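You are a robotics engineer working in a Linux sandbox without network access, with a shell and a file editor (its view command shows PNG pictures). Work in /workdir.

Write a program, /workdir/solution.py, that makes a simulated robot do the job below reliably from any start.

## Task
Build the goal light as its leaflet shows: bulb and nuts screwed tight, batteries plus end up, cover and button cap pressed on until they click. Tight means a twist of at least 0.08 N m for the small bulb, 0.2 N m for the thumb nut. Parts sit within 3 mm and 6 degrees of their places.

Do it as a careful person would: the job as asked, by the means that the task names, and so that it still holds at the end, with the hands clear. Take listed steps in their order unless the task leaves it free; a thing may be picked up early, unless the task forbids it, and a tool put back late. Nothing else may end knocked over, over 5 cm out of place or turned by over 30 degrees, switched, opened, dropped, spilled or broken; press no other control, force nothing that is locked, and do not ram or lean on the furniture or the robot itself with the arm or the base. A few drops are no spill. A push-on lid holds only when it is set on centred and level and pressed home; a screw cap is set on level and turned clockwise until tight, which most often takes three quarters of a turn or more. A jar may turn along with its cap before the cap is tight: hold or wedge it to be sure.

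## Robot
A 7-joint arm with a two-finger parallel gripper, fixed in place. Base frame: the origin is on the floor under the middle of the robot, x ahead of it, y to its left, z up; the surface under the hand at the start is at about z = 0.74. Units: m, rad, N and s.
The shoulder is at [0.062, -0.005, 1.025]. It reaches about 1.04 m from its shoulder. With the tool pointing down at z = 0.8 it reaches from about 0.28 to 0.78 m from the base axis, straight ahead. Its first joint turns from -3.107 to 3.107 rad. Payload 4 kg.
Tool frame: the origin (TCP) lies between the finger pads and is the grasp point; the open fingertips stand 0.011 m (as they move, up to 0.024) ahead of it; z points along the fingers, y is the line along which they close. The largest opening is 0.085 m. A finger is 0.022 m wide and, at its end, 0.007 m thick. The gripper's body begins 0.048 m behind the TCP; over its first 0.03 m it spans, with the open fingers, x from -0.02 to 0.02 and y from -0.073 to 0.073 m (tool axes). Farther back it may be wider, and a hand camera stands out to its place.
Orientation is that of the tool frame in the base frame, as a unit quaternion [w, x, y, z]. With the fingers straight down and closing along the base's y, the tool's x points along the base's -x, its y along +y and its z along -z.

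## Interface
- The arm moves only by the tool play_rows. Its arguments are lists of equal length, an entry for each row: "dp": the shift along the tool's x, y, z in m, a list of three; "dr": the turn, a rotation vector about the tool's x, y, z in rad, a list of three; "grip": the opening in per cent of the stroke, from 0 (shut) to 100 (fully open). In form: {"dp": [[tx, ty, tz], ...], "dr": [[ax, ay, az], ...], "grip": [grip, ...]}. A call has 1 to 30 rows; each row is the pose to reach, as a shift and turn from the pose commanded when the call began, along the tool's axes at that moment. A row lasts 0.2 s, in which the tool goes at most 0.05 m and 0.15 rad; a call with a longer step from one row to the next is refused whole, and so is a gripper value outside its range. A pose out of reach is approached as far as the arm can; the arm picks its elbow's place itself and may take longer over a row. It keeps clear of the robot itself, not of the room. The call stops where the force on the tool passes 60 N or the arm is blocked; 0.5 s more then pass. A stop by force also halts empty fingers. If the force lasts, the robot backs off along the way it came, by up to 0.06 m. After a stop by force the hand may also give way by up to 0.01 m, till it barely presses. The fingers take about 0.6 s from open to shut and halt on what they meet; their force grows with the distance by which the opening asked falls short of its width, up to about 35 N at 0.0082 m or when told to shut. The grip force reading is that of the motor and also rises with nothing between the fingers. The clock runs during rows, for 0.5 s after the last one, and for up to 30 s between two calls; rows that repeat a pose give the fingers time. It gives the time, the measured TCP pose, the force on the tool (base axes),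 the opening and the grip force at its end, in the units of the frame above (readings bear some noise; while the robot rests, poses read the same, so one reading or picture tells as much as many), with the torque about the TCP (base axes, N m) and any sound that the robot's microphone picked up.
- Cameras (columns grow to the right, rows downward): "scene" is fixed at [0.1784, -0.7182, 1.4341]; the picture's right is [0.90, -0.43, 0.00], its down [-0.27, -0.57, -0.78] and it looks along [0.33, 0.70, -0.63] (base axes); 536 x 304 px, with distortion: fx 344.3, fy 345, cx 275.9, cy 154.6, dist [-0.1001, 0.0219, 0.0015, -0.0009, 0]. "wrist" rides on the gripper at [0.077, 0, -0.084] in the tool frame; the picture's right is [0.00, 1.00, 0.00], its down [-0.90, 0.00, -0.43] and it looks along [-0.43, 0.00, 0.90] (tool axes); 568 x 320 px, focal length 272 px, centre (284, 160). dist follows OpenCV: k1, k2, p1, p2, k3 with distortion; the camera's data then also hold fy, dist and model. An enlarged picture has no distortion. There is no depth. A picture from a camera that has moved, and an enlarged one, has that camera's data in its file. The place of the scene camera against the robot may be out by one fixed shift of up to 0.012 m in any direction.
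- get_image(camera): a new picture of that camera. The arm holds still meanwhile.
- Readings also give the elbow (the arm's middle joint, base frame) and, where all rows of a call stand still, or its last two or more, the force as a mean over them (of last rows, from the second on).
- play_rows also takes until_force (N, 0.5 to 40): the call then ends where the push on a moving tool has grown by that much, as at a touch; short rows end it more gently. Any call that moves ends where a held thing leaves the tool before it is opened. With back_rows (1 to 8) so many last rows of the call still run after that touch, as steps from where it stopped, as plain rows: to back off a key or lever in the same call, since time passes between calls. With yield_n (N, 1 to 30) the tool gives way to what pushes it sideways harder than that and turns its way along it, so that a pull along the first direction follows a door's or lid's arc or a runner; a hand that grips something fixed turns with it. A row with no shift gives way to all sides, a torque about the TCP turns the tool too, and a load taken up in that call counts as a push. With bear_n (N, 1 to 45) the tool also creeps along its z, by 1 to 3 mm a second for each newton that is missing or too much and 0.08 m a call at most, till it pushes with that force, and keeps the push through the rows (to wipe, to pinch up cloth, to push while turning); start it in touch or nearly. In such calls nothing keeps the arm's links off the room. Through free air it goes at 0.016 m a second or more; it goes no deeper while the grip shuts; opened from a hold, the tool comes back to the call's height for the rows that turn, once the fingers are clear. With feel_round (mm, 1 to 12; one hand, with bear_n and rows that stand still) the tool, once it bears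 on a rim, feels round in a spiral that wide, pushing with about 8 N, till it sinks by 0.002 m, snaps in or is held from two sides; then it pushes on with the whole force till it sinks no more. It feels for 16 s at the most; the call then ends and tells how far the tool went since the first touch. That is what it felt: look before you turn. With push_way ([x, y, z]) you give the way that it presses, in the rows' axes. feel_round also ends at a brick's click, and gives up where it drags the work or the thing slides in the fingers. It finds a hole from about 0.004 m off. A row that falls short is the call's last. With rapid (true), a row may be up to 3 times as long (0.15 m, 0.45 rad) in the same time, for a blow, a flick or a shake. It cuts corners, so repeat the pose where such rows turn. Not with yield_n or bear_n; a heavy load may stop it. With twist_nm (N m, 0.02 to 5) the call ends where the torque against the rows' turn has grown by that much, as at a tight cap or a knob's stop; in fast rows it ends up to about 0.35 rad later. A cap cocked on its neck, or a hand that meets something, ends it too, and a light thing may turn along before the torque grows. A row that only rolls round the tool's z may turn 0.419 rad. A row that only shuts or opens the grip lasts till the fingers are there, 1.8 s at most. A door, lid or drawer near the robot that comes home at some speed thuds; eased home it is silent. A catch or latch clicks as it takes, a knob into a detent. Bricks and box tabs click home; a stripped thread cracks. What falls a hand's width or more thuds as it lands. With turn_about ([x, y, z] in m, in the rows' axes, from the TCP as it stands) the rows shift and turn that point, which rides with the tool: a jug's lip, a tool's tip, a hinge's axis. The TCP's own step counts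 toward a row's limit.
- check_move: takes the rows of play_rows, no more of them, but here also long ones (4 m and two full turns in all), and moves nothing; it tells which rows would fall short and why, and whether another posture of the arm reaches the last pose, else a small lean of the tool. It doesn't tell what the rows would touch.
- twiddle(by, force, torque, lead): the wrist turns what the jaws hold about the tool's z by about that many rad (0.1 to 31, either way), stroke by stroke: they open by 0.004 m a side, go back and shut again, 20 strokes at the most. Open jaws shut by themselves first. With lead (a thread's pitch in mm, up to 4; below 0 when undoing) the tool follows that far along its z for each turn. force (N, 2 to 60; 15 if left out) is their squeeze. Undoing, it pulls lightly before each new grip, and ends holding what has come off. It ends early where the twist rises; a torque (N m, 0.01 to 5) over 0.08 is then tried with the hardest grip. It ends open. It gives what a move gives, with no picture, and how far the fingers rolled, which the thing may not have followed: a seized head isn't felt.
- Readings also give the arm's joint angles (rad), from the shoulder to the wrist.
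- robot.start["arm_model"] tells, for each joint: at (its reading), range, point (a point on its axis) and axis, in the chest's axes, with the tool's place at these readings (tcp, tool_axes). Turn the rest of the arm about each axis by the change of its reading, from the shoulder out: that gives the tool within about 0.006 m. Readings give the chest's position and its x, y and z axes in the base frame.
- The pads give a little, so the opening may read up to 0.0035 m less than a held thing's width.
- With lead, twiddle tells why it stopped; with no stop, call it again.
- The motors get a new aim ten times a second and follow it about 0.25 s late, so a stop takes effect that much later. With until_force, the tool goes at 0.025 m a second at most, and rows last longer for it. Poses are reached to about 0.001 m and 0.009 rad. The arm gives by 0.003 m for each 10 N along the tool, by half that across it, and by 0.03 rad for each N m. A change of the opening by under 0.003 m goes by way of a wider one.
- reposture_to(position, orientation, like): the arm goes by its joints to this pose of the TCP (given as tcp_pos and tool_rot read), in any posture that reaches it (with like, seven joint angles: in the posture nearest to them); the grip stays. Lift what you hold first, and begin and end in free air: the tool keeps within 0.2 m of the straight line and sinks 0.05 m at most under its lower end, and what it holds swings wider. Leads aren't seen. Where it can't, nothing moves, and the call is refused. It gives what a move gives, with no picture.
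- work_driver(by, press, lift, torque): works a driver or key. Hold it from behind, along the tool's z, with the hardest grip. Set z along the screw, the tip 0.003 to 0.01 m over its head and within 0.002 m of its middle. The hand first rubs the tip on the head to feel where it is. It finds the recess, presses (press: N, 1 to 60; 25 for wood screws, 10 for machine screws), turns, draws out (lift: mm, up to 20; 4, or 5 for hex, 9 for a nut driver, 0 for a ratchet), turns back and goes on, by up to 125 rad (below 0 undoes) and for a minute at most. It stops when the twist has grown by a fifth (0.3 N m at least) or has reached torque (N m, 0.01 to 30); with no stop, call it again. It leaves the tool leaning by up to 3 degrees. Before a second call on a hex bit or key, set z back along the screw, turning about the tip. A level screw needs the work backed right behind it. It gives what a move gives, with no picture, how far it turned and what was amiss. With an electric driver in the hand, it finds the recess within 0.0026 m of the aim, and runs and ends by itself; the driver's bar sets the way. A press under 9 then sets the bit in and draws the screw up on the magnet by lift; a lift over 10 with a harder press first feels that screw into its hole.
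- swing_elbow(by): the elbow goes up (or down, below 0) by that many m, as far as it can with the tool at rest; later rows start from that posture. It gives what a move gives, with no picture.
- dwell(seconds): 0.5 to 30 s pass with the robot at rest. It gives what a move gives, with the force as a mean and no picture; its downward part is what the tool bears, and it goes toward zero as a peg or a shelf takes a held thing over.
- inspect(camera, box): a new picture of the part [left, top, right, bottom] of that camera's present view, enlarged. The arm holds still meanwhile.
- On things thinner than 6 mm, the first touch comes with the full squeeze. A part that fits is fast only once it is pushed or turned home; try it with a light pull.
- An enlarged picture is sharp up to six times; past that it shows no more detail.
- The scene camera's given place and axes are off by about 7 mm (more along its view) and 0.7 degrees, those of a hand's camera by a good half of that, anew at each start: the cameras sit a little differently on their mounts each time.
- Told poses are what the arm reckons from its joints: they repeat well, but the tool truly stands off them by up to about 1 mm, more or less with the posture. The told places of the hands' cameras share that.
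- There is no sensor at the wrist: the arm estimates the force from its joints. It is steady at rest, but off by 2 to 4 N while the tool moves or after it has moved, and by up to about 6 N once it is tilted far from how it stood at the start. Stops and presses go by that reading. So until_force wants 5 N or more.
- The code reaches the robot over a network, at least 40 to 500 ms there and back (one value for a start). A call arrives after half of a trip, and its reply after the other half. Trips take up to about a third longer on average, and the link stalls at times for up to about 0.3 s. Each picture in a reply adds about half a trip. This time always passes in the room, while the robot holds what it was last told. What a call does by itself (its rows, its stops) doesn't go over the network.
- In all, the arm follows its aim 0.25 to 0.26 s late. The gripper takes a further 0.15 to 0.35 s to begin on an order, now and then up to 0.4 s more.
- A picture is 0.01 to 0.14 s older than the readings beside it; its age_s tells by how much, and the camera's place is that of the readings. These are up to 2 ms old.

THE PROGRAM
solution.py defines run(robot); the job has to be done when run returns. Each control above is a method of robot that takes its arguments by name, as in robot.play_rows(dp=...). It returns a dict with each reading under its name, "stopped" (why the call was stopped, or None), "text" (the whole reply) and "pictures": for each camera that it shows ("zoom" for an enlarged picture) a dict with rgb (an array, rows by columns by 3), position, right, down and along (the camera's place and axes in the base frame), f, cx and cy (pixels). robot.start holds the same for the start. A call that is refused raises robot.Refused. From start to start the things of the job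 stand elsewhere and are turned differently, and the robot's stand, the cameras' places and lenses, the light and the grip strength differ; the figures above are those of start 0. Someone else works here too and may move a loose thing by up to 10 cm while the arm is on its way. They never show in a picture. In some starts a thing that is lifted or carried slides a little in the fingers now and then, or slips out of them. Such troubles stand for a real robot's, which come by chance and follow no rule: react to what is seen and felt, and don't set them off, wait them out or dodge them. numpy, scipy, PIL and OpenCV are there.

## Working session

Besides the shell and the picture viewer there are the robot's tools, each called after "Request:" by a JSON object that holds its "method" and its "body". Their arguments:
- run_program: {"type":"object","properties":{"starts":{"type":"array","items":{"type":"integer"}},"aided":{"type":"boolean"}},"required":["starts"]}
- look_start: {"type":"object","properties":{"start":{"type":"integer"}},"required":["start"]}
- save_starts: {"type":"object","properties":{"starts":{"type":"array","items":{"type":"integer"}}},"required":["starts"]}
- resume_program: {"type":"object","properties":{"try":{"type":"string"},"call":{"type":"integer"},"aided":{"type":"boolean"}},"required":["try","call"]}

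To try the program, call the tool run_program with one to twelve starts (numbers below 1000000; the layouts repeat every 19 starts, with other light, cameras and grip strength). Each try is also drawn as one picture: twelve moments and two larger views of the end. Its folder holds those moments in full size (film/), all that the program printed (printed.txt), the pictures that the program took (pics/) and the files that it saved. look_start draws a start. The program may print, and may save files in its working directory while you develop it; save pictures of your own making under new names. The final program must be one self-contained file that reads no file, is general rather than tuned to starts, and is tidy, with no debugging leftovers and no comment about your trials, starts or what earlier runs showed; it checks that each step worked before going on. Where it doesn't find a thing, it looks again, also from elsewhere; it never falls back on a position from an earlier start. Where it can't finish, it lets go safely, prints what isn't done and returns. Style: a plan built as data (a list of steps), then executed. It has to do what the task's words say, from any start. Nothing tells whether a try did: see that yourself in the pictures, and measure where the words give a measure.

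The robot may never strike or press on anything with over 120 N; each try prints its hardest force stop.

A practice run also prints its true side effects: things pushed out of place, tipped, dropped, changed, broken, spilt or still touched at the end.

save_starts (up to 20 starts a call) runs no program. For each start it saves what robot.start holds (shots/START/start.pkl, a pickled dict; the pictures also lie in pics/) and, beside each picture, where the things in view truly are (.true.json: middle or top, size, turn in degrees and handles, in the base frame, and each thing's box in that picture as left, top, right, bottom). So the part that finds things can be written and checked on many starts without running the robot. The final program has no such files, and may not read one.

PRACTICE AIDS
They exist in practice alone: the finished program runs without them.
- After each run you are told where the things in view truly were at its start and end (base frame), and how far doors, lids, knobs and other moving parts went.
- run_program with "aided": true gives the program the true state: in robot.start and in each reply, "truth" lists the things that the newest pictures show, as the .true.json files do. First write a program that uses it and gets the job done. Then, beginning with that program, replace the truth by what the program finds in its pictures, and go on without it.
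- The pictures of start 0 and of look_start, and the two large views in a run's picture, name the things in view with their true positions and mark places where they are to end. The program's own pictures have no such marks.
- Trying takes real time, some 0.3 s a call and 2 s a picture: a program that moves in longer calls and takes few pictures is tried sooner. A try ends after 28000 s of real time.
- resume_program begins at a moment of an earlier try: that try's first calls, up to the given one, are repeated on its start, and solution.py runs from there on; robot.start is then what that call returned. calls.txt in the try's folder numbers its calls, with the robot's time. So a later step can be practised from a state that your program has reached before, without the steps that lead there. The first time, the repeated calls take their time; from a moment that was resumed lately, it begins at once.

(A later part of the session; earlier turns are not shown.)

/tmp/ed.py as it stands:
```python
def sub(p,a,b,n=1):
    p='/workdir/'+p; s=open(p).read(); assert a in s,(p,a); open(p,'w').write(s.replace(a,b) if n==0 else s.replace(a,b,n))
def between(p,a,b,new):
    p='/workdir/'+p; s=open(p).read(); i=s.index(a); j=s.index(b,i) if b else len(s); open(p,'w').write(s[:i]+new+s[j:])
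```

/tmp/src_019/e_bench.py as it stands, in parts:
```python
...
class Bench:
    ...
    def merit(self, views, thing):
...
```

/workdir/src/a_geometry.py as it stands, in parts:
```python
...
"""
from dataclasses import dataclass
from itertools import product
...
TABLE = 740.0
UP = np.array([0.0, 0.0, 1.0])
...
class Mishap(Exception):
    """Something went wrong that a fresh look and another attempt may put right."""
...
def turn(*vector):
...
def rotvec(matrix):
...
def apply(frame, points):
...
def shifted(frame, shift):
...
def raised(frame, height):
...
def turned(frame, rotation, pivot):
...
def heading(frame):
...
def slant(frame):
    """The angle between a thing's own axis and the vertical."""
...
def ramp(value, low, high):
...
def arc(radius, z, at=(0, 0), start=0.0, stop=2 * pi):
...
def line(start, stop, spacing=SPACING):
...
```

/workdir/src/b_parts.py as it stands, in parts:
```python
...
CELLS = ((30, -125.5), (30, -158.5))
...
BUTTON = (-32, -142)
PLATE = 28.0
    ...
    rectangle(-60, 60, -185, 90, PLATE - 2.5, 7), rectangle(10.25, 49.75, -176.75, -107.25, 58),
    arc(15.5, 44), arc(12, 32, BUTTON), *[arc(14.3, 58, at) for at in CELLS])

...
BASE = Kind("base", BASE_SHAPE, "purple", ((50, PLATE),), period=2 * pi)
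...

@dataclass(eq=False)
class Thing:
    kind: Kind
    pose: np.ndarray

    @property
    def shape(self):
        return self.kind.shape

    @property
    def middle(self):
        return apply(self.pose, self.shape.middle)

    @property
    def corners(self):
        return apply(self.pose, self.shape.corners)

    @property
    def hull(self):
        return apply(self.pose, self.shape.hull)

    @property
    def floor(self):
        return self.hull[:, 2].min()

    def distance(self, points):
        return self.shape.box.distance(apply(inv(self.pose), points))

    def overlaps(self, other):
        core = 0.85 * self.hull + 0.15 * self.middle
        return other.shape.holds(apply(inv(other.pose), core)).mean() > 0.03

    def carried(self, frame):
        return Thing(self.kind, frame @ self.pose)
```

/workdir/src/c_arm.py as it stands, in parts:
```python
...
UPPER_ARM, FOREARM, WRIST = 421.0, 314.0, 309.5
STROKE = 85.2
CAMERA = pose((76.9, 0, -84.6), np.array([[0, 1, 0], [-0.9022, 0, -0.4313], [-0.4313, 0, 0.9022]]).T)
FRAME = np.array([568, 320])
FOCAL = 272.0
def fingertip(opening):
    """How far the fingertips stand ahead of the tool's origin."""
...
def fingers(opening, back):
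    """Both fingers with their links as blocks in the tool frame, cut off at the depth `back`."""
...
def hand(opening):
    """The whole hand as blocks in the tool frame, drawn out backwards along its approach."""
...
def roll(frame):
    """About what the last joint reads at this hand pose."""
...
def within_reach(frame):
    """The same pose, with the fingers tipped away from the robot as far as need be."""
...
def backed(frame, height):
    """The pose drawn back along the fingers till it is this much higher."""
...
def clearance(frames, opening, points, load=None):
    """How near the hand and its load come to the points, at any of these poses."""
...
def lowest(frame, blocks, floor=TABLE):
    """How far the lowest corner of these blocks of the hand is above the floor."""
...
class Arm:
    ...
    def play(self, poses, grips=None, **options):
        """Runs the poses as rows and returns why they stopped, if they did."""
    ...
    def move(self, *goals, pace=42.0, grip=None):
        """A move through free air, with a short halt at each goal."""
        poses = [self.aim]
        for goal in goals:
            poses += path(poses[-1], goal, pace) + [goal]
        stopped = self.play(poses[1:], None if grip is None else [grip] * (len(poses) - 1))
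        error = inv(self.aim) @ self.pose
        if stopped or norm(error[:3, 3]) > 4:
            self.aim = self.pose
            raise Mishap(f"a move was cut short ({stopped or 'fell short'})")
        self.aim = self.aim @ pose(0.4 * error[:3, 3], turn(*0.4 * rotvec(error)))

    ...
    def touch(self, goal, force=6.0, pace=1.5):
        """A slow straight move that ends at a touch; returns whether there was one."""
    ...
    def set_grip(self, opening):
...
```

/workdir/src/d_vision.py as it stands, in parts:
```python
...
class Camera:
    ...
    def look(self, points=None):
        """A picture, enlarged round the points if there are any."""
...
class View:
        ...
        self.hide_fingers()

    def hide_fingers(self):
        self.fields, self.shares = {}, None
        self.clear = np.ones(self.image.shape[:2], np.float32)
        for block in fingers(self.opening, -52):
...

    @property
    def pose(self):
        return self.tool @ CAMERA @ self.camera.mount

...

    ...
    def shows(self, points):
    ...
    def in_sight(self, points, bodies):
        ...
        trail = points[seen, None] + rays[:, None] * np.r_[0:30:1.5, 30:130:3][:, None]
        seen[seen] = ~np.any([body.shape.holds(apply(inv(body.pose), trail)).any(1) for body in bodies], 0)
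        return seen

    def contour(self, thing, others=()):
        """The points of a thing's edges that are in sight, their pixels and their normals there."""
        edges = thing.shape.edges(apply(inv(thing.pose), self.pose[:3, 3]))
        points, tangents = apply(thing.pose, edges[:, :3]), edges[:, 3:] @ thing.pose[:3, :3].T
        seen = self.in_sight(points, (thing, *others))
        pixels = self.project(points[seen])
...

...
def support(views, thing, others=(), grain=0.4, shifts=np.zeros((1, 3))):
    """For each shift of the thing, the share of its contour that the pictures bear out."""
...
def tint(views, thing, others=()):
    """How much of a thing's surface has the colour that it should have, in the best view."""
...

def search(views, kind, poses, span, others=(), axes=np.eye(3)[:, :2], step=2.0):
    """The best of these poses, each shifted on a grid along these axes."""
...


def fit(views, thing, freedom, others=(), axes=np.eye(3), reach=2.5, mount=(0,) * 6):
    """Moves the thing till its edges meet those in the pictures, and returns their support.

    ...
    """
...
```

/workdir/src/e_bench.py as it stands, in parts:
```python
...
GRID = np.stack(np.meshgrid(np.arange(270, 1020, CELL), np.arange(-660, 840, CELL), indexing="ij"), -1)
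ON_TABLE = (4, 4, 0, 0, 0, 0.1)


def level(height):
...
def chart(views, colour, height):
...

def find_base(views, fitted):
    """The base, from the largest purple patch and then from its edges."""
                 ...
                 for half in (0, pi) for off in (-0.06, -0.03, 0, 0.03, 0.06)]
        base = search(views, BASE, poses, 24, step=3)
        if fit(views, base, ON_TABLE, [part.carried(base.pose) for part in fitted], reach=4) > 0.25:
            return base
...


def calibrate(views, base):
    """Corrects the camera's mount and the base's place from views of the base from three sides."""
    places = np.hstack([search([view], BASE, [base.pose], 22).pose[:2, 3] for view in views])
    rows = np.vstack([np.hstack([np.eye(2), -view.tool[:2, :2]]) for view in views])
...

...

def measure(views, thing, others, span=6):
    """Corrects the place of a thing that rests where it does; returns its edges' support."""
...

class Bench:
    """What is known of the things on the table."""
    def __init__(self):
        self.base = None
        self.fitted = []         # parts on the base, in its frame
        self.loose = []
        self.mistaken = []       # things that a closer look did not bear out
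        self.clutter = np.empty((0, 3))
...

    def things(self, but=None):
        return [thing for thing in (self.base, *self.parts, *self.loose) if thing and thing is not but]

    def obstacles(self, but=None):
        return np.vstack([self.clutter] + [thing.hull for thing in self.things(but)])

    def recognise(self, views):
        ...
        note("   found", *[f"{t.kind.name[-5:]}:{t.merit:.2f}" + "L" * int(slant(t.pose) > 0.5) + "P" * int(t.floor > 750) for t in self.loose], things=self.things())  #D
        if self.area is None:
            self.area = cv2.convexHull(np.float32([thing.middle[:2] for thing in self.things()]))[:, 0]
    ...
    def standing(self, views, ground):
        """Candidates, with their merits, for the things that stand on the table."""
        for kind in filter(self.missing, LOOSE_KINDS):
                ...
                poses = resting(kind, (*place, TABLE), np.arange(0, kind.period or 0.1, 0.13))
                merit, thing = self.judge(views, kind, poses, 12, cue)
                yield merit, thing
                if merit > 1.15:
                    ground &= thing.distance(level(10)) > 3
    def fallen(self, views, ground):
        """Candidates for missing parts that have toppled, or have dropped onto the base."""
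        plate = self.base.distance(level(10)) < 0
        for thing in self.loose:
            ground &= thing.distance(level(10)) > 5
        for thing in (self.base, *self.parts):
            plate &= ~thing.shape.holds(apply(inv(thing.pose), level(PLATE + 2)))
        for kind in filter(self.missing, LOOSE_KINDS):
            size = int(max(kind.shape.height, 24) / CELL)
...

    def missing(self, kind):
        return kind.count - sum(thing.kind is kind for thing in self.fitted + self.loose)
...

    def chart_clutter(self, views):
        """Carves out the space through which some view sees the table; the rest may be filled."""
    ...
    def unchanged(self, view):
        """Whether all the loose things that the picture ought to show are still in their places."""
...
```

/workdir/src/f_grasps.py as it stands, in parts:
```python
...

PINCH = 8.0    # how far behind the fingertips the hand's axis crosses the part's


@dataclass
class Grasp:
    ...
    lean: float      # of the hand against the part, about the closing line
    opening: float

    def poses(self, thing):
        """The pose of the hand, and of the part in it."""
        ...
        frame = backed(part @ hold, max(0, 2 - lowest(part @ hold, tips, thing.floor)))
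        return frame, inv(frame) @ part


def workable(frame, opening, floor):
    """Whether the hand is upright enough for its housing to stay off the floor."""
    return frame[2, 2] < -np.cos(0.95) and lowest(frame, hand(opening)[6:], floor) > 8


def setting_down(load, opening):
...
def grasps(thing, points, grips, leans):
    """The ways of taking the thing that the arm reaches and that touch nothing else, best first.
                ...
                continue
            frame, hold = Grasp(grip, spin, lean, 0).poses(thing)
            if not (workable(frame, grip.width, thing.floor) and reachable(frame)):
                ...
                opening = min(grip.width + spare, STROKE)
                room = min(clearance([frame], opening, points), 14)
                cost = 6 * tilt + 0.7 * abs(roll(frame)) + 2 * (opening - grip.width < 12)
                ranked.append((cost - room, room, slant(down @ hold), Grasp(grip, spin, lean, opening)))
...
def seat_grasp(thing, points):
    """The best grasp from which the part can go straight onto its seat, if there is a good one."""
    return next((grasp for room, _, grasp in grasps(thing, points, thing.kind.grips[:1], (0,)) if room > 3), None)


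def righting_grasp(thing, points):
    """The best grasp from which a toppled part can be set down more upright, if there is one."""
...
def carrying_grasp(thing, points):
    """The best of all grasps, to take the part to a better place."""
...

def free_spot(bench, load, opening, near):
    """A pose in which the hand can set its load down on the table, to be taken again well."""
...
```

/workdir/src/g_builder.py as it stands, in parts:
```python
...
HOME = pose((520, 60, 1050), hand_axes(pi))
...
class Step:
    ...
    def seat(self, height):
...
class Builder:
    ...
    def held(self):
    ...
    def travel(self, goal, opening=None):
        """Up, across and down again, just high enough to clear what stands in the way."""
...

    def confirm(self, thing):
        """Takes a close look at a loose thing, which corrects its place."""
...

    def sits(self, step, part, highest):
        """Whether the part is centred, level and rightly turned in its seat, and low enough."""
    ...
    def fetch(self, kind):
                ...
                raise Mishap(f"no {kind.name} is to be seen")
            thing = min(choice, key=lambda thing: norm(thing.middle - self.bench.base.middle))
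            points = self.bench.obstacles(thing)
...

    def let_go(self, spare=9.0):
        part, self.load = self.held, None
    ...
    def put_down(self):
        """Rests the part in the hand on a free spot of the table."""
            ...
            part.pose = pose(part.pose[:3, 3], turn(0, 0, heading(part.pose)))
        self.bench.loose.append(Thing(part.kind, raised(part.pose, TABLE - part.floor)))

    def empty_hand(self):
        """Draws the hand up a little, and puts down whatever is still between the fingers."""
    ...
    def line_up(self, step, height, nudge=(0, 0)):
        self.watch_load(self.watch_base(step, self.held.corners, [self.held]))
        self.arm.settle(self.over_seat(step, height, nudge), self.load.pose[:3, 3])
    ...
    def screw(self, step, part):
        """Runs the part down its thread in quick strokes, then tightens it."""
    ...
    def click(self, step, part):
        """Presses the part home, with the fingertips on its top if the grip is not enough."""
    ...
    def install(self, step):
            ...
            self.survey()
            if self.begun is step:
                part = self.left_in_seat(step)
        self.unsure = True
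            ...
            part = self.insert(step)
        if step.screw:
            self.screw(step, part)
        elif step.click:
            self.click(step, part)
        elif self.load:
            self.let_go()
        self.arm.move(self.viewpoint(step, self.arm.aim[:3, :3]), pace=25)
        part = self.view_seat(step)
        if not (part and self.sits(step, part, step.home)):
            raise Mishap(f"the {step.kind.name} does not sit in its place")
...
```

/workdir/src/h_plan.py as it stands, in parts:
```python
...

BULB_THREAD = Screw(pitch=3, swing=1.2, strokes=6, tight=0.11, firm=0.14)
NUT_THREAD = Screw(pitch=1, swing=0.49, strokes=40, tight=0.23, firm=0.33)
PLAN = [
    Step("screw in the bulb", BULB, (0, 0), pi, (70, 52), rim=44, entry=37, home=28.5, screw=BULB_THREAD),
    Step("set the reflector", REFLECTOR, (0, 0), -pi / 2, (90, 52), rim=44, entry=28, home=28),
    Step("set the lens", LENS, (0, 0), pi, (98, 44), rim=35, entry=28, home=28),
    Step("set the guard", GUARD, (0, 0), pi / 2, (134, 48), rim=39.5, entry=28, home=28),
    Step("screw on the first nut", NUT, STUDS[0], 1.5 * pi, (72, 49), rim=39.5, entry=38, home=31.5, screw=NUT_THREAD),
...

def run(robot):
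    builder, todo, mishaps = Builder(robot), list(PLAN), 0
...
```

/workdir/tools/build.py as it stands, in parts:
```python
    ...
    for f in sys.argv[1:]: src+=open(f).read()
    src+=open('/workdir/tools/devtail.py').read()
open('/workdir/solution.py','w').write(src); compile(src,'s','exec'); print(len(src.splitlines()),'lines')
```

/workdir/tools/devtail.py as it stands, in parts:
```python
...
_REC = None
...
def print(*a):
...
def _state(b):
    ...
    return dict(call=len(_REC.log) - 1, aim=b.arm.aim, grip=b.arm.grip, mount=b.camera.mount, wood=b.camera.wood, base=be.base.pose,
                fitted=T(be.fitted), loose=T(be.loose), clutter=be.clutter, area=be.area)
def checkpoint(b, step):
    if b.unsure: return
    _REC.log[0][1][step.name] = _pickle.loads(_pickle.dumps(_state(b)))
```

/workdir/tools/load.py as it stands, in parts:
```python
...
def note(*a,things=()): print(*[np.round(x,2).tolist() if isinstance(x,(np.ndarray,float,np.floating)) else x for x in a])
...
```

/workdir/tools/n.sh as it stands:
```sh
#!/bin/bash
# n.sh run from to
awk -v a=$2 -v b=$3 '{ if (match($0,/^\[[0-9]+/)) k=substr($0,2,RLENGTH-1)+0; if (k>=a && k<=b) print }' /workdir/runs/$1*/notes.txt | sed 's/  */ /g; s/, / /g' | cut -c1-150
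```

```bash
cd /workdir; tools/n.sh 020_start8 0 330 | grep -v "twiddle" | grep -A8 -B14 '!!!!' | cut -c1-170 | head -130; for s in 1 5 6 7; do echo "--- $s"; grep -v '^\[' runs/020_start$s/notes.txt; done
```

```text
[109 227s] seat 0.89 [0.3 0.2 1.2 -0.0 -0.8 0.0] | 0.89 [0.3 0.2 1.2 0.0 -0.9 0.0] 0.699999988079071
[109 227s] == set the guard
[109 227s] take guard slant 0.0 lean 0 roll -1.03 open 42 room 40.0
[112 232s] confirm guard [557.66 485.77] 0.7
[115 234s] confirm guard [558.34 485.84] 0.67
[118 238s] closed 24.0 [0.56 -0.04 0.09]
[119 238s] load 0.68 [-0.3 -0.1 0.0 -0.1] | 0.68 [-0.5 -0.1 0.4 0.0] 24.0 
[122 245s] base 0.65 [-0.21 -0.93] 3.21
[122 245s] load 0.65 [-0.1 -0.1 -0.0 0.3] | 0.65 [-0.1 -0.1 0.1 0.5] 24.0 
[127 251s] base 0.77 [-0.53 0.47] 5.79
[127 251s] load 0.68 [-0.0 0.0 0.0 0.1] | 0.68 [-0.1 0.0 0.3 0.4] 24.0 
[132 259s] down False 28.19 [0.23 -0.11] []
[135 262s] base 0.56 [-4.83 0.11] 4.09
[135 262s] seat 0.32 [-1.3 -1.0 -1.0 -1.8 1.6 1.0] | 0.63 [-0.4 -5.4 -0.4 0.3 0.1 -0.1] 0.8299999833106995
[135 262s] !!!!
Could not set the guard: the guard does not sit in its place.
[135 262s] == set the guard
[149 282s] found n cap:1.43 rest:1.33 b nut:1.31 cover:1.31 b nut:1.27 ttery:1.12 ttery:1.08
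[152 312s] base 0.61 [0.05 1.06] 8.02
[152 312s] seat 0.64 [-0.5 0.6 -0.3 0.6 0.0 -0.5] | 0.61 [-0.6 0.7 -0.5 0.5 0.1 -0.5] 0.8899999856948853
[154 314s] base 0.57 [0.28 -0.09] 8.29
[154 314s] seat 0.61 [-0.6 0.6 -0.3 0.3 0.1 -0.6] | 0.62 [-0.6 0.6 -0.4 0.2 0.1 -0.6] 0.8999999761581421
[154 314s] == screw on the first nut
[154 314s] take thumb nut slant 0.0 lean 0 roll 1.06 open 34.3 room 14.02
[157 319s] confirm thumb nut [679.73 72.5] 0.72
[160 321s] confirm thumb nut [679.33 72.58] 0.73
[163 326s] closed 25.7 [0.27 0.22 -0.21]
[164 326s] load 0.65 [-0.1 -0.2 0.1 0.3] | 0.68 [0.5 -0.2 -0.3 2.6] 25.7 
[167 332s] base 0.56 [1.22 -0.42] 5.17
[167 332s] load 0.63 [0.0 -0.0 0.0 0.0] | 0.65 [-1.0 0.0 1.1 -1.1] 25.7 
[171 336s] base 0.55 [-1.31 0.1] 3.46
[171 336s] load 0.62 [0.0 0.0 0.0 0.0] | 0.64 [-1.4 0.1 1.3 -5.3] 25.7 
[176 342s] down False 38.03 [-0.04 -0.01] []
[198 499s] base 0.55 [-0.51 -2.39] 3.17
[198 499s] seat 0.22 [-0.2 -0.4 6.3 0.8 0.1 -0.0] | 0.74 [-2.9 0.6 0.6 1.9 0.9 -0.1] 0.6200000047683716
[198 499s] !!!!
Could not screw on the first nut: the thumb nut does not sit in its place.
[198 499s] == screw on the first nut
[212 520s] found n cap:1.47 rest:1.34 cover:1.32 b nut:1.26 ttery:1.06 ttery:0.85L b nut:0.80L
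[215 535s] base 0.54 [-1.07 1.29] 5.7
[215 535s] seat 0.77 [-0.1 0.0 0.5 0.1 0.4 -0.0] | 0.78 [-0.3 0.1 0.7 1.1 0.7 -0.0] 0.6000000238418579
[223 573s] base 0.5 [0.43 -2.25] 7.92
[223 573s] seat 0.71 [-0.7 -0.3 -2.5 0.0 -1.9 -0.0] | 0.71 [-2.5 0.7 0.5 3.8 -1.5 -0.1] 0.6499999761581421
[223 573s] == screw on the second nut
--
[266 762s] confirm battery [449.55 55.51] 0.68
[269 764s] confirm battery [449.5 55.52] 0.66
[272 768s] closed 25.7 [0.5 -0.22 -0.21]
[273 768s] load 0.61 [-0.2 -0.3 -0.1 0.0] | 0.55 [-0.6 -0.3 2.2 5.2] 25.7 
[276 776s] base 0.75 [-0.42 -1.19] -5.69
[276 776s] load 0.53 [0.0 -0.1 -0.0 0.1] | 0.52 [0.3 -0.1 -0.7 -0.2] 25.7 
[281 781s] base 0.76 [0.24 0.12] -5.75
[281 781s] load 0.52 [0.0 0.0 -0.0 0.1] | 0.53 [0.3 0.0 -0.7 -0.2] 25.7 
[284 789s] down False 29.77 [0.02 0.13] []
[287 792s] base 0.75 [-0.35 -0.1] -7.29
[287 792s] seat 0.66 [-0.3 -0.2 1.0 0.3 -0.5 0.0] | 0.66 [-0.7 -0.4 1.3 0.0 -0.0 0.0] 0.6899999976158142
[287 792s] == put in the second battery
[287 792s] take battery slant 1.57 lean -1.5 roll 0.81 open 44.2 room 14.41
[290 800s] confirm battery [651.21 -349.44] 0.21
[290 800s] !!!!
Could not put in the second battery: no battery is where one was expected.
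[290 800s] == put in the second battery
[304 821s] found n cap:1.43 rest:1.36 cover:1.35 ttery:1.11
[304 821s] take battery slant 0.0 lean 0 roll -1.0 open 44.2 room 14.52
[307 834s] confirm battery [621.85 -356.14] 0.71
[310 836s] confirm battery [621.37 -356.21] 0.67
[313 841s] closed 25.9 [0.03 0.31 0.19]
[314 841s] load 0.56 [-0.7 -0.2 0.0 0.1] | 0.56 [-0.8 -0.2 0.4 0.2] 25.9 
--- 1
Could not press on the cover: no battery cover is where one was expected.
--- 5
Could not set the reflector: the fingers did not close on the reflector.
Could not set the reflector: the fingers did not close on the reflector.
--- 6
Could not set the lens: a move was cut short (stopped in row 6: the held thing left the tool; the commanded pose is now the measured one).
Could not set the lens: a move was cut short (stopped in row 1: the held thing left the tool; the commanded pose is now the measured one).
--- 7
```

```bash
cd /workdir; cp -r src /tmp/src_020; cat > /tmp/e.py <<'EOF'
from ed import *
# ---- things with parts
between('src/b_parts.py','@dataclass(eq=False)\nclass Thing:',None,'''@dataclass(eq=False)
class Thing:
    kind: Kind
    pose: np.ndarray
    parts: tuple = ()        # things fitted to it, in its frame
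    merit: float = np.inf    # how well the pictures bore it out when it was found

    @property
    def shape(self):
        return self.kind.shape

    @property
    def middle(self):
        return apply(self.pose, self.shape.middle)

    @property
    def corners(self):
        return apply(self.pose, self.shape.corners)

    @property
    def hull(self):
        return apply(self.pose, np.vstack([self.shape.hull, *[part.hull for part in self.parts]]))

    @property
    def floor(self):
        return self.hull[:, 2].min()

    def edges(self, eye):
        local = apply(inv(self.pose), eye)
        edges = np.vstack([body.edges(local) for body in (self.shape, *self.parts)])
        return np.hstack([apply(self.pose, edges[:, :3]), edges[:, 3:] @ self.pose[:3, :3].T])

    def holds(self, points):
        local = apply(inv(self.pose), points)
        return np.any([body.holds(local) for body in (self.shape, *self.parts)], 0)

    def distance(self, points):
        return self.shape.box.distance(apply(inv(self.pose), points))

    def overlaps(self, other):
        return other.holds(0.85 * self.hull + 0.15 * self.middle).mean() > 0.03

    def at(self, frame):
        return replace(self, pose=frame)

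    def carried(self, frame):
        return self.at(frame @ self.pose)
''')
sub('src/a_geometry.py','from dataclasses import dataclass','from dataclasses import dataclass, replace')
sub('src/b_parts.py','''    arc(15.5, 44), arc(12, 32, BUTTON), *[arc(14.3, 58, at) for at in CELLS])''','''    arc(15.5, 44), arc(12, 32, BUTTON), *[arc(14.3, 58, at) for at in CELLS],
    wires=[line((x, -185, PLATE), (x, 90, PLATE), 7) for x in np.linspace(-58, 58, 18)])''')
# ---- vision
sub('src/d_vision.py','[body.shape.holds(apply(inv(body.pose), trail)).any(1) for body in bodies]','[body.holds(trail).any(1) for body in bodies]')
sub('src/d_vision.py','''        edges = thing.shape.edges(apply(inv(thing.pose), self.pose[:3, 3]))
        points, tangents = apply(thing.pose, edges[:, :3]), edges[:, 3:] @ thing.pose[:3, :3].T
''','''        points, tangents = np.hsplit(thing.edges(self.pose[:3, 3]), 2)
''')
between('src/d_vision.py','def search(','def fit(','''def search(views, thing, poses, span, others=(), axes=np.eye(3)[:, :2], step=2.0):
    """The thing at the best of these poses, each shifted on a grid along these axes."""
    ticks = np.arange(-span, span + 0.1, step)
    shifts = np.array(list(product(ticks, repeat=axes.shape[1]))) @ axes.T
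    scores = np.array([support(views, thing.at(frame), others, step / 2, shifts) for frame in poses])
    which, shift = np.unravel_index(scores.argmax(), scores.shape)
    return thing.at(shifted(poses[which], shifts[shift]))


''')
# ---- arm
sub('src/c_arm.py','''        error = inv(self.aim) @ self.pose
        if stopped or''','''        if not stopped and norm((self.pose - self.aim)[:3, 3]) > 2.5:
            stopped = self.play([self.aim] * 4)
        error = inv(self.aim) @ self.pose
        if stopped or''')
# ---- bench
sub('src/e_bench.py','def find_base(views, fitted):','def find_base(views, parts):')
sub('src/e_bench.py','''        base = search(views, BASE, poses, 24, step=3)
        if fit(views, base, ON_TABLE, [part.carried(base.pose) for part in fitted], reach=4) > 0.25:''','''        base = search(views, Thing(BASE, poses[0], parts), poses, 24, step=3)
        if fit(views, base, ON_TABLE, reach=4) > 0.25:''')
sub('src/e_bench.py','search([view], BASE, [base.pose], 22)','search([view], base, [base.pose], 22)')
between('src/e_bench.py','def measure(','class Bench','''def measure(views, thing, others, span, turns=0):
    """Corrects the place and heading of a thing at rest; returns its edges' support."""
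    turning = bool(thing.kind.period or slant(thing.pose) > 0.5)
    reach = norm(thing.corners[:, :2] - thing.middle[:2], axis=1).max()
    angles = 2.5 / reach * np.arange(-turns * turning, turns * turning + 1)
    poses = [turned(thing.pose, turn(0, 0, angle), thing.middle) for angle in angles]
    thing.pose = search(views, thing, poses, span, others, step=1.5).pose
    return fit(views, thing, (4, 4, 0, 0, 0, 0.1 * turning), others, reach=3)


''')
sub('src/e_bench.py','''        self.fitted = []         # parts on the base, in its frame
''','')
between('src/e_bench.py','    @property\n    def parts','    def obstacles','''    def things(self, but=None):
        return [thing for thing in (self.base, *self.loose) if thing and thing is not but]

''')
between('src/e_bench.py','        self.loose = []\n        ground','        if self.area is None','''        known, self.loose = self.loose, []
        ground = cv2.blur(chart(views, "foreign", 10), (51, 51)) < 0.7
        ground &= self.base.distance(level(10)) > 8
        candidates = [self.judge(views, thing.kind, [thing.pose], 3, 1) for thing in known]
        candidates += self.standing(views, ground.copy())
        self.accept(candidates, SURE)
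        self.accept(candidates + list(self.fallen(views, ground)), 0.75)
        note("   found", *[f"{t.kind.name[-5:]}:{t.merit:.2f}" + "L" * int(slant(t.pose) > 0.5) + "P" * int(t.floor > 750) for t in self.loose], things=self.things())  #D
''')
sub('src/e_bench.py','ON_TABLE = (4, 4, 0, 0, 0, 0.1)\n','ON_TABLE = (4, 4, 0, 0, 0, 0.1)\nSURE = 1.0     # the merit from which a thing counts as found beyond doubt\n')
sub('src/e_bench.py','Candidates, with their merits, for','Candidates for')
sub('src/e_bench.py','''                merit, thing = self.judge(views, kind, poses, 12, cue)
                yield merit, thing
                if merit > 1.15:''','''                thing = self.judge(views, kind, poses, 12, cue)
                yield thing
                if thing.merit > 1.15:''')
sub('src/e_bench.py','''        plate = self.base.distance(level(10)) < 0
''','''        plate = (self.base.distance(level(10)) < 0) & ~self.base.holds(level(PLATE + 4))
''')
sub('src/e_bench.py','''        for thing in (self.base, *self.parts):
            plate &= ~thing.shape.holds(apply(inv(thing.pose), level(PLATE + 2)))
''','')
between('src/e_bench.py','    def missing(','    def chart_clutter','''    def missing(self, kind, least=0.0):
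        """How many of this kind have not been found with at least this merit."""
        return kind.count - sum(thing.kind is kind and thing.merit > least
                                for thing in (*self.base.parts, *self.loose))

    def judge(self, views, kind, poses, span, cue):
        """The thing that fits best near these poses, with the merit of its edges and colour."""
        thing, others = Thing(kind, poses[0]), self.things()
        views = [view for view in views if view.shows(thing.hull).mean() > 0.3]
        thing = search(views, thing, poses, span, others, step=3)
        edges, colour = measure(views, thing, others, span=0), tint(views, thing, others)
        doubts = sum(wrong.kind is kind and norm(wrong.pose - thing.pose) < 12 for wrong in self.mistaken)
        remote = ramp(norm(thing.middle - self.base.middle), 420, 600)
        looks = edges + 0.4 * ramp(colour, 0.03, 0.35) + 0.1 * (colour - 0.7) + 0.2 * min(cue, 1)
        return replace(thing, merit=looks - 0.25 * doubts - 0.2 * remote)

    def accept(self, candidates, least):
        for thing in sorted(candidates, key=lambda thing: -thing.merit):
            alone = all(other.distance(thing.middle) > 3 for other in self.loose)
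            alone &= not any(thing.overlaps(other) for other in self.things())
            if thing.merit > least and alone and self.missing(thing.kind):
                self.loose.append(thing)

''')
sub('src/f_grasps.py','''                room = min(clearance([frame], opening, points), 14)
''','''                room = min(clearance([frame], opening, points), clearance([frame], grip.width, points), 14)
''')
EOF
tools/py /tmp/e.py; grep -n "search(\|fitted\|\.parts" src/g_builder.py
```

```text
91:        self.bench.base = find_base(views, self.bench.fitted)
123:        base, others = self.bench.base, self.bench.parts + others
126:        seen = search([view], BASE, [base.pose], 4.5, others, step=1.5)
137:        part = search([view], held.kind, [held.pose], 2, others, axes[:, :2], step=1)
142:        slid = search([view], held.kind, poses, 6, others, axes[:, :1], step=1.5)
161:        inside = search([view], step.kind, [seated(height) for height in heights], 0, others, step=1.5)
163:        askew = search([view], step.kind, [seated(height) for height in heights[::2]], 9, others, step=1.5)
362:        self.bench.fitted.append(Thing(step.kind, step.seat(step.home)))
```

```bash
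cd /workdir; cat > /tmp/e.py <<'EOF'
from ed import *
G='src/g_builder.py'
sub('src/e_bench.py','''        return np.vstack([self.clutter] + [thing.hull for thing in self.things(but)])
''','''        """Points on everything, or on everything that rises above the floor of this one thing."""
        points = np.vstack([self.clutter] + [thing.hull for thing in self.things(but)])
        return points[points[:, 2] > but.floor + 1] if but else points
''')
sub(G,'find_base(views, self.bench.fitted)','find_base(views, self.bench.base.parts if self.bench.base else ())')
between(G,'    def confirm(','    def sits(','''    def confirm(self, thing, span, turns):
        """Takes a close look at a loose thing, which corrects its place; returns by how much."""
        view, others = self.camera.look(thing.corners), self.bench.things(thing)
        expected = thing.at(thing.pose)
        edges = measure([view], thing, others, span, turns)
        note("   confirm", thing.kind.name, thing.pose[:2, 3], edges, norm(thing.corners - expected.corners, axis=1).max(), things=[thing])  #D
        if edges < 0.4:
            self.bench.mistaken.append(expected)
            self.bench.loose.remove(thing)
            raise Mishap(f"no {thing.kind.name} is where one was expected")
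        return norm(thing.corners - expected.corners, axis=1).max()

    def watch_base(self, step, part):
        """A picture of the seat and its part, which corrects the place of the base."""
        base = self.bench.base
        around = apply(base.pose, arc(42, PLATE, step.at)[:, :3])
        view = self.camera.look(np.vstack([part.corners, around]))
        seen, edges = follow_base(view, base, [part])
        note("   base", edges, (seen.pose @ step.seat(0) - base.pose @ step.seat(0))[:2, 3], 1e3 * heading(seen.pose), things=[seen])  #D
        if edges < 0.3:
            raise Mishap("the base is not where it was")
        base.pose = seen.pose
        return view

    def watch_load(self, view, lifted=True):
        """Corrects the pose of the part in the hand."""
        part, edges = follow_load(view, self.held, self.bench.things(), lifted)
        if edges < 0.3:
            raise Mishap(f"the {part.kind.name} is not in the fingers as it should be")
        self.load.pose = inv(self.arm.pose) @ part.pose

    def view_seat(self, step):
        """The part as it is seen in or on its seat, if it is there."""
        expected = Thing(step.kind, self.bench.base.pose @ step.seat(step.home))
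        view = self.watch_base(step, expected)
        return find_in_seat(view, step, self.bench.base, self.bench.things())

''')
sub(G,'self.watch_load(self.watch_base(step, self.held.corners, [self.held]))','self.watch_load(self.watch_base(step, self.held))')
between(G,'            thing = min(choice','    def let_go','''            base = self.bench.base
            thing = min(choice, key=lambda thing: (thing.merit < SURE, norm(thing.middle - base.middle)))
            grasp = self.approach(thing)
            self.take(thing, grasp)
            if grasp.direct:
                return
            self.put_down()
        raise Mishap(f"the {kind.name} could not be stood within easy reach")

    def approach(self, thing):
        """Brings the open hand right over the thing, measuring it on the way; returns the grasp."""
        for _ in range(3):
            grasp = best_grasp(thing, self.bench.obstacles(thing))
            note("  take", thing.kind.name, "slant", slant(thing.pose), "lean", grasp.lean, "roll", roll(grasp.poses(thing)[0]), "open", grasp.opening, "room", clearance([grasp.poses(thing)[0]], grasp.opening, self.bench.obstacles(thing)), "direct" * grasp.direct)  #D
            self.travel(grasp.above(thing, 50, at_least=150), grasp.opening)
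            if self.confirm(thing, span=9, turns=12) < 4:
                break
        if not self.bench.unchanged(self.camera.look()):
            raise Mishap("something has been moved")
        self.arm.move(grasp.above(thing, 14))
        self.confirm(thing, span=6, turns=2)
        self.arm.move(grasp.above(thing, 5))
        return grasp

    def take(self, thing, grasp):
        arm, (frame, hold) = self.arm, grasp.poses(thing)
        if arm.touch(frame, force=9, pace=5):
            raise Mishap(f"the fingers met something on their way to the {thing.kind.name}")
        arm.set_grip(grasp.grip.width - grasp.grip.squeeze)
        note("   closed", arm.opening, (arm.pose - frame)[:3, 3])  #D
        if not -4 < arm.opening - grasp.grip.width < 2 or norm((arm.pose - frame)[:3, 3]) > 3.5:
            arm.set_grip(grasp.opening)
            raise Mishap(f"the fingers did not close on the {thing.kind.name}")
        self.bench.loose.remove(thing)
        arm.sounds.clear()
        self.load = Thing(thing.kind, inv(arm.pose) @ frame @ hold)
        self.load.pose[1, 3] = 0
        self.watch_load(self.camera.look(self.held.corners), lifted=False)

''')
sub(G,'''            if self.begun is step:
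''','''            if self.begun is step and self.bench.missing(step.kind, SURE):
''')
sub(G,'''        if step.screw:
            self.screw(step, part)
        elif step.click:
            self.click(step, part)
        elif self.load:
            self.let_go()
''','''        try:
            if step.screw:
                self.screw(step, part)
            elif step.click:
                self.click(step, part)
        finally:
            if self.load:
                self.let_go()
''')
sub(G,'self.bench.fitted.append(Thing(step.kind, step.seat(step.home)))','self.bench.base.parts += (Thing(step.kind, step.seat(step.home)),)')
sub(G,'self.bench.loose.append(Thing(part.kind, raised(part.pose, TABLE - part.floor)))','self.bench.loose.append(part.at(raised(part.pose, TABLE - part.floor)))')

sub('src/e_bench.py','class Bench:','''def likelier(plain, other, margin):
    """Of two accounts, each a thing and its support, the plain one unless the other is clearly better."""
    return other if other[1] > plain[1] + margin else plain


def follow_base(view, base, others):
    """The base as a picture shows it, and its support; it may have been nudged."""
    seen = base.at(base.pose), search([view], base, [base.pose], 4.5, others, step=1.5)
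    return likelier(*[(thing, fit([view], thing, (3, 3, 0, 0, 0, 0.01), others)) for thing in seen], 0.04)


def follow_load(view, held, others, lifted):
    """The part in the hand as a picture shows it, and its support.

    The closing fingers may push it aside; once it is lifted it may slide down, or swing.
    """
    axes = view.tool[:3, :3]
    if lifted:
        axes = np.column_stack([np.cross(axes[:, 1], -UP), axes[:, 1], -UP])
        part = search([view], held, [held.pose], 4, others, axes[:, 2:], step=1)
        edges = fit([view], part, (0.2, 0.4, 2, 0.005, 0.005, 0.01), others, axes, reach=1.2)
    else:
        part = search([view], held, [held.pose], 2, others, axes[:, :2], step=1)
        edges = fit([view], part, (1.5, 1, 0.2, 0.01, 0.005, 0.01), others, axes, reach=1.2)
    pinch = apply(view.tool, (0, 0, fingertip(view.opening) - PINCH))
    poses = [raised(turned(held.pose, turn(*axes[:, 1] * angle), pinch), -drop)
             for angle in np.arange(-0.3, 0.31, 0.1) for drop in range(-3, 16, 3)]
    swung = search([view], held, poses, 6, others, axes[:, :1], step=1.5)
    swung_edges = fit([view], swung, (3, 1, 3, 0.01, 0.1, 0.01), others, axes, reach=1.5)
    rel = lambda t: np.r_[axes.T @ (t.pose - held.pose)[:3, 3], 100 * (axes.T @ rotvec(t.pose @ inv(held.pose)))[1]].round(1)  #D
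    note("   load", edges, rel(part), "|", swung_edges, rel(swung), view.opening, "SWUNG" * int(swung_edges > edges + 0.15), things=[part, swung])  #D
    return likelier((part, edges), (swung, swung_edges), 0.15)


def find_in_seat(view, step, base, others):
    """The step's part as a picture shows it in its seat or askew on it, if it is there."""
    poses = [base.pose @ step.seat(height) for height in np.arange(step.home, step.rim + 1, 1.5)]
    part, turning = Thing(step.kind, poses[0]), 0.08 * bool(step.kind.period)
    inside = search([view], part, poses, 0, others, step=1.5)
    edges = fit([view], inside, (0.6, 0.6, 3, 0.03, 0.03, turning), others)
    askew = search([view], part, poses[1::2], 9, others, step=1.5)
    askew_edges = fit([view], askew, (3, 3, 3, 0.15, 0.15, 2 * turning), others, reach=4)
    possible = askew.floor > TABLE + step.home - 2
    rel = lambda t: np.r_[(inv(poses[0]) @ t.pose)[:3, 3], 100 * rotvec(inv(poses[0]) @ t.pose)].round(1)  #D
    note("   seat", edges, rel(inside), "|", askew_edges, rel(askew), tint([view], inside, others), things=[inside, askew])  #D
    part, edges = likelier((inside, edges), (askew, askew_edges * possible), 0.15)
    return part if edges > 0.4 and tint([view], part, others) > 0.15 else None


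class Bench:''')
F='src/f_grasps.py'
sub(F,'''PINCH = 8.0    # how far behind the fingertips the hand's axis crosses the part's


''','')
sub('src/c_arm.py','STROKE = 85.2\n','STROKE = 85.2\nPINCH = 8.0    # how far behind the fingertips the middle of a grip lies\n')
sub(F,'''    opening: float

    def poses''','''    opening: float = STROKE
    direct: bool = False     # whether the part can go straight onto its seat

    def poses''')
sub(F,'''        return frame, inv(frame) @ part
''','''        return frame, inv(frame) @ part

    def above(self, thing, gap, at_least=0):
        """The hand drawn back till its fingertips are this far over the thing."""
        frame = self.poses(thing)[0]
        height = max(thing.corners[:, 2].max() - TABLE + gap, -at_least * frame[2, 2])
        return within_reach(backed(frame, height - lowest(frame, fingers(self.opening, -50))))
''')
sub(F,'Grasp(grip, spin, lean, 0).poses','Grasp(grip, spin, lean).poses')
sub(F,'''    return next((grasp for room, _, grasp in grasps(thing, points, thing.kind.grips[:1], (0,)) if room > 3), None)
''','''    options = grasps(thing, points, thing.kind.grips[:1], (0,))
    return next((replace(grasp, direct=True) for room, _, grasp in options if room > 3), None)
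''')
sub(F,'''def free_spot(''','''def best_grasp(thing, points):
    return seat_grasp(thing, points) or righting_grasp(thing, points) or carrying_grasp(thing, points)


def free_spot(''')
between('src/h_plan.py','def run(robot):',None,'''def attempt(robot, name, action, *arguments):
    """Does something, again after each mishap; returns whether it worked in the end."""
    for _ in range(ATTEMPTS):
        try:
            note("==", name)  #D
            action(*arguments)
            return True
        except (Mishap, robot.Refused) as mishap:
            note("!!!!")  #D
            print(f"While trying to {name}: {mishap}.")
    return False


def run(robot):
    builder, todo = Builder(robot), list(PLAN)
    attempt(robot, "get ready", builder.arm.reposture, HOME)
    while todo and attempt(robot, todo[0].name, builder.install, todo[0]):
        todo.pop(0)
        checkpoint(builder, todo)  #D
    attempt(robot, "withdraw", builder.withdraw)
    for step in todo:
        print(f"Not done: {step.name}.")
''')
sub('src/h_plan.py','BULB_THREAD =','ATTEMPTS = 8\nBULB_THREAD =')
open('/workdir/'+G,'a').write('''
    def withdraw(self):
        self.empty_hand()
        self.travel(HOME)
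''')
sub('tools/devtail.py','fitted=T(be.fitted)','fitted=T(be.base.parts)')
sub('tools/devtail.py','''def checkpoint(b, step):
    if b.unsure: return
    _REC.log[0][1][step.name] =''','''def checkpoint(b, todo):
    if not todo: return
    step = todo[0]
    _REC.log[0][1][step.name] =''')
EOF
tools/py /tmp/e.py; python3 tools/build.py; cat tools/data.py | head -60; cat dev/survey.py
```

```text
1553 lines
from load import *
import json,os,re
NAMES={'lamp reflector':REFLECTOR,'red lens':LENS,'wire guard':GUARD,'blue battery':BATTERY,'small bulb':BULB,'thumb nut':NUT,'battery cover':COVER,'yellow button cap':CAP,'bulb rest':REST,'goal light base':BASE}
def truth(log):
    T={}
    for n,k,o in log:
        if isinstance(o,dict):
            for t in o.get('truth',[]):
                if t['name'] in NAMES: T[(t['name'],tuple(np.round(t['centre'][:2],2)))]=(NAMES[t['name']],1e3*np.array(t['centre']),np.radians(t['yaw']))
    return list(T.values())
def survey(s):
    log=readlog(f'01[67]_start{s}'); cam=Camera(None); V=list(logviews(log,cam).values())
    cam.wood=np.median(V[0].chroma()[0][20:200].reshape(-1,2),0)
    b=find_base(V[:6],[]); sc=calibrate(V[6:],b)
    for v in V: v.hide_fingers()
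    return cam,V[:6],b,truth(log),sc

def run(robot):
    arm = Arm(robot); camera = Camera(arm)
    arm.reposture(overhead(*STATIONS[0])); arm.move(arm.aim, grip=STROKE); note(arm.joints)
    views = []
    for s in STATIONS:
        arm.move(overhead(*s)); views.append(camera.look())
    chroma = views[0].chroma()[0]
    camera.wood = np.median(chroma[20:200].reshape(-1, 2), 0)
    base = find_base(views); note("wood", camera.wood, "base", None if base is None else (base.pose[:3, 3].round(1), round(heading(base.pose), 3), support(views, base).round(2)))
    arm.move(pose(apply(base.pose, (0, -60, 234)), hand_axes(pi)))
    cal = []
    for yaw, high in ((.5, 1), (.5, 0), (1, 0), (1.5, 0), (1.5, 1), (1, 1)):
        arm.move(base.pose @ pose((0, -60 * high, 94 + 140 * high), hand_axes(yaw * pi)))
        cal.append(camera.look(base.corners if high else apply(base.pose, arc(55, PLATE)[:, :3])))
    for reach in (6, 4, 2.5):
        s = fit(cal, base, (10, 10, 0, 0, 0, .05), reach=reach, mount=(3, 3, 3, .01, .01, .01))
    note("cal", s, base.pose[:3, 3], heading(base.pose) * 1e3, camera.mount[:3, 3], rotvec(camera.mount) * 1e3)
```

Request:
{"method": "run_program", "body": {"starts": [4,5,8]}}

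```text
start 4: the program ran to its end; ended at 1024 s after 441 calls; force stops 0; side effects: none; picture: runs/021_start4/film.png
truly, at the start (base frame, m): lamp reflector middle [0.416, 0.077, 0.768], turned 73.0 degrees; red lens middle [0.672, 0.313, 0.786], turned -31.0 degrees; wire guard middle [0.49, 0.324, 0.798], turned 147.0 degrees; blue battery middle [0.663, -0.195, 0.765], turned -152.0 degrees; blue battery middle [0.697, -0.144, 0.765], turned -164.0 degrees; small bulb middle [0.382, -0.085, 0.764], turned -159.0 degrees; thumb nut middle [0.539, -0.192, 0.747], turned -152.0 degrees; thumb nut middle [0.748, -0.289, 0.747], turned 173.0 degrees; battery cover middle [0.602, -0.328, 0.758], turned 146.0 degrees; yellow button cap middle [0.452, -0.253, 0.749], turned -15.0 degrees; goal light base middle [0.57, -0.013, 0.769], turned -90.0 degrees; neck spring middle [0.55, -0.535, 0.855], turned to 0.0 degrees (shut 0.0, open 10.0); tiny puck middle [0.535, -0.46, 0.745], turned -90.0 degrees; goalie body middle [0.544, -0.535, 0.786], turned -90.0 degrees
truly, at the end (base frame, m): red lens middle [0.569, 0.035, 0.814], turned -57.0 degrees; wire guard middle [0.569, 0.035, 0.826], turned 90.0 degrees; thumb nut middle [0.569, 0.105, 0.779], turned -127.0 degrees; thumb nut middle [0.569, -0.035, 0.779], turned 112.0 degrees; battery cover middle [0.598, -0.107, 0.807], turned 90.0 degrees; yellow button cap middle [0.536, -0.107, 0.781], turned 15.0 degrees; goal light base middle [0.569, -0.013, 0.769], turned -90.0 degrees; bulb rest middle [0.535, 0.185, 0.749], turned -90.0 degrees; goal light leaflet middle [0.859, 0.029, 0.873], turned -87.0 degrees
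truly, parts that move: neck spring turns from 0 (shut) to 10 (open) degrees: 0 at the start, 0 to 0 on the way, 0 at the end
[70 179s] !!!!
While trying to set the reflector: no reflector is where one was expected.
[269 735s] !!!!
While trying to put in the first battery: something has been moved.
[309 804s] !!!!
While trying to put in the first battery: the battery does not sit in its place.
[343 868s] !!!!
While trying to put in the first battery: a move was cut short (fell short).
[345 870s] !!!!
While trying to put in the first battery: a move was cut short (fell short).
cpu 74 sim 1024 calls 442

start 5: the program ran to its end; ended at 936 s after 364 calls; force stops 0; side effects: none; picture: runs/021_start5/film.png
truly, at the start (base frame, m): lamp reflector middle [0.441, 0.394, 0.768], turned 180.0 degrees; red lens middle [0.864, 0.328, 0.786], turned 158.0 degrees; wire guard middle [0.617, 0.391, 0.798], turned 98.0 degrees; blue battery middle [0.672, -0.199, 0.765], turned 6.0 degrees; blue battery middle [0.779, -0.292, 0.765], turned 89.0 degrees; small bulb middle [0.493, 0.211, 0.764], turned -76.0 degrees; thumb nut middle [0.723, 0.036, 0.747], turned -13.0 degrees; thumb nut middle [0.494, -0.126, 0.747], turned 156.0 degrees; battery cover middle [0.578, -0.335, 0.758], turned 96.0 degrees; yellow button cap middle [0.612, -0.192, 0.749], turned 60.0 degrees; goal light base middle [0.62, 0.037, 0.769], turned -90.0 degrees; bulb rest middle [0.585, 0.235, 0.749], turned -90.0 degrees
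truly, at the end (base frame, m): red lens middle [0.617, 0.085, 0.814], turned 150.0 degrees; wire guard middle [0.617, 0.085, 0.826], turned 90.0 degrees; thumb nut middle [0.617, 0.155, 0.779], turned 74.0 degrees; thumb nut middle [0.617, 0.015, 0.779], turned 84.0 degrees; battery cover middle [0.646, -0.057, 0.807], turned 90.0 degrees; yellow button cap middle [0.584, -0.057, 0.781], turned 78.0 degrees; goal light base middle [0.617, 0.038, 0.769], turned -90.0 degrees; bulb rest middle [0.585, 0.235, 0.749], turned -90.0 degrees; goal light leaflet middle [0.861, 0.023, 0.873], turned -89.0 degrees
truly, parts that move: neck spring turns from 0 (shut) to 10 (open) degrees: 0 at the start, 0 to 0 on the way, 0 at the end
cpu 58 sim 936 calls 365

start 8: the program ran to its end; ended at 896 s after 388 calls; force stops 0; side effects: none; picture: runs/021_start8/film.png
truly, at the start (base frame, m): lamp reflector middle [0.405, 0.265, 0.768], turned -3.0 degrees; red lens middle [0.701, 0.297, 0.786], turned -105.0 degrees; wire guard middle [0.558, 0.486, 0.798], turned -105.0 degrees; blue battery middle [0.622, -0.356, 0.765], turned -138.0 degrees; blue battery middle [0.45, 0.056, 0.765], turned 126.0 degrees; small bulb middle [0.474, 0.185, 0.764], turned 113.0 degrees; thumb nut middle [0.68, 0.073, 0.747], turned -4.0 degrees; thumb nut middle [0.475, -0.035, 0.747], turned 23.0 degrees; battery cover middle [0.556, -0.163, 0.758], turned 150.0 degrees; yellow button cap middle [0.55, -0.285, 0.749], turned 71.0 degrees; goal light base middle [0.57, 0.087, 0.769], turned -90.0 degrees; goal light leaflet middle [0.858, 0.027, 0.873], turned -95.0 degrees; tiny puck middle [0.535, -0.36, 0.745], turned -90.0 degrees; neck spring middle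 [0.55, -0.435, 0.855], turned to 0.0 degrees (shut 0.0, open 10.0); bulb rest middle [0.535, 0.285, 0.749], turned -90.0 degrees
truly, at the end (base frame, m): red lens middle [0.568, 0.136, 0.814], turned -158.0 degrees; wire guard middle [0.569, 0.136, 0.826], turned -91.0 degrees; thumb nut middle [0.569, 0.207, 0.779], turned 6.0 degrees; thumb nut middle [0.568, 0.067, 0.779], turned -75.0 degrees; battery cover middle [0.597, -0.006, 0.807], turned 89.0 degrees; yellow button cap middle [0.535, -0.005, 0.781], turned 101.0 degrees; goal light base middle [0.568, 0.089, 0.769], turned -91.0 degrees; bulb rest middle [0.535, 0.285, 0.749], turned -90.0 degrees; goal light leaflet middle [0.858, 0.027, 0.873], turned -95.0 degrees
truly, parts that move: neck spring turns from 0 (shut) to 10 (open) degrees: 0 at the start, 0 to 0 on the way, 0 at the end
[195 471s] !!!!
While trying to screw on the second nut: a move was cut short (stopped in row 5: the held thing left the tool; the commanded pose is now the measured one).
[285 728s] !!!!
While trying to put in the second battery: no battery is where one was expected.
cpu 57 sim 896 calls 389
```

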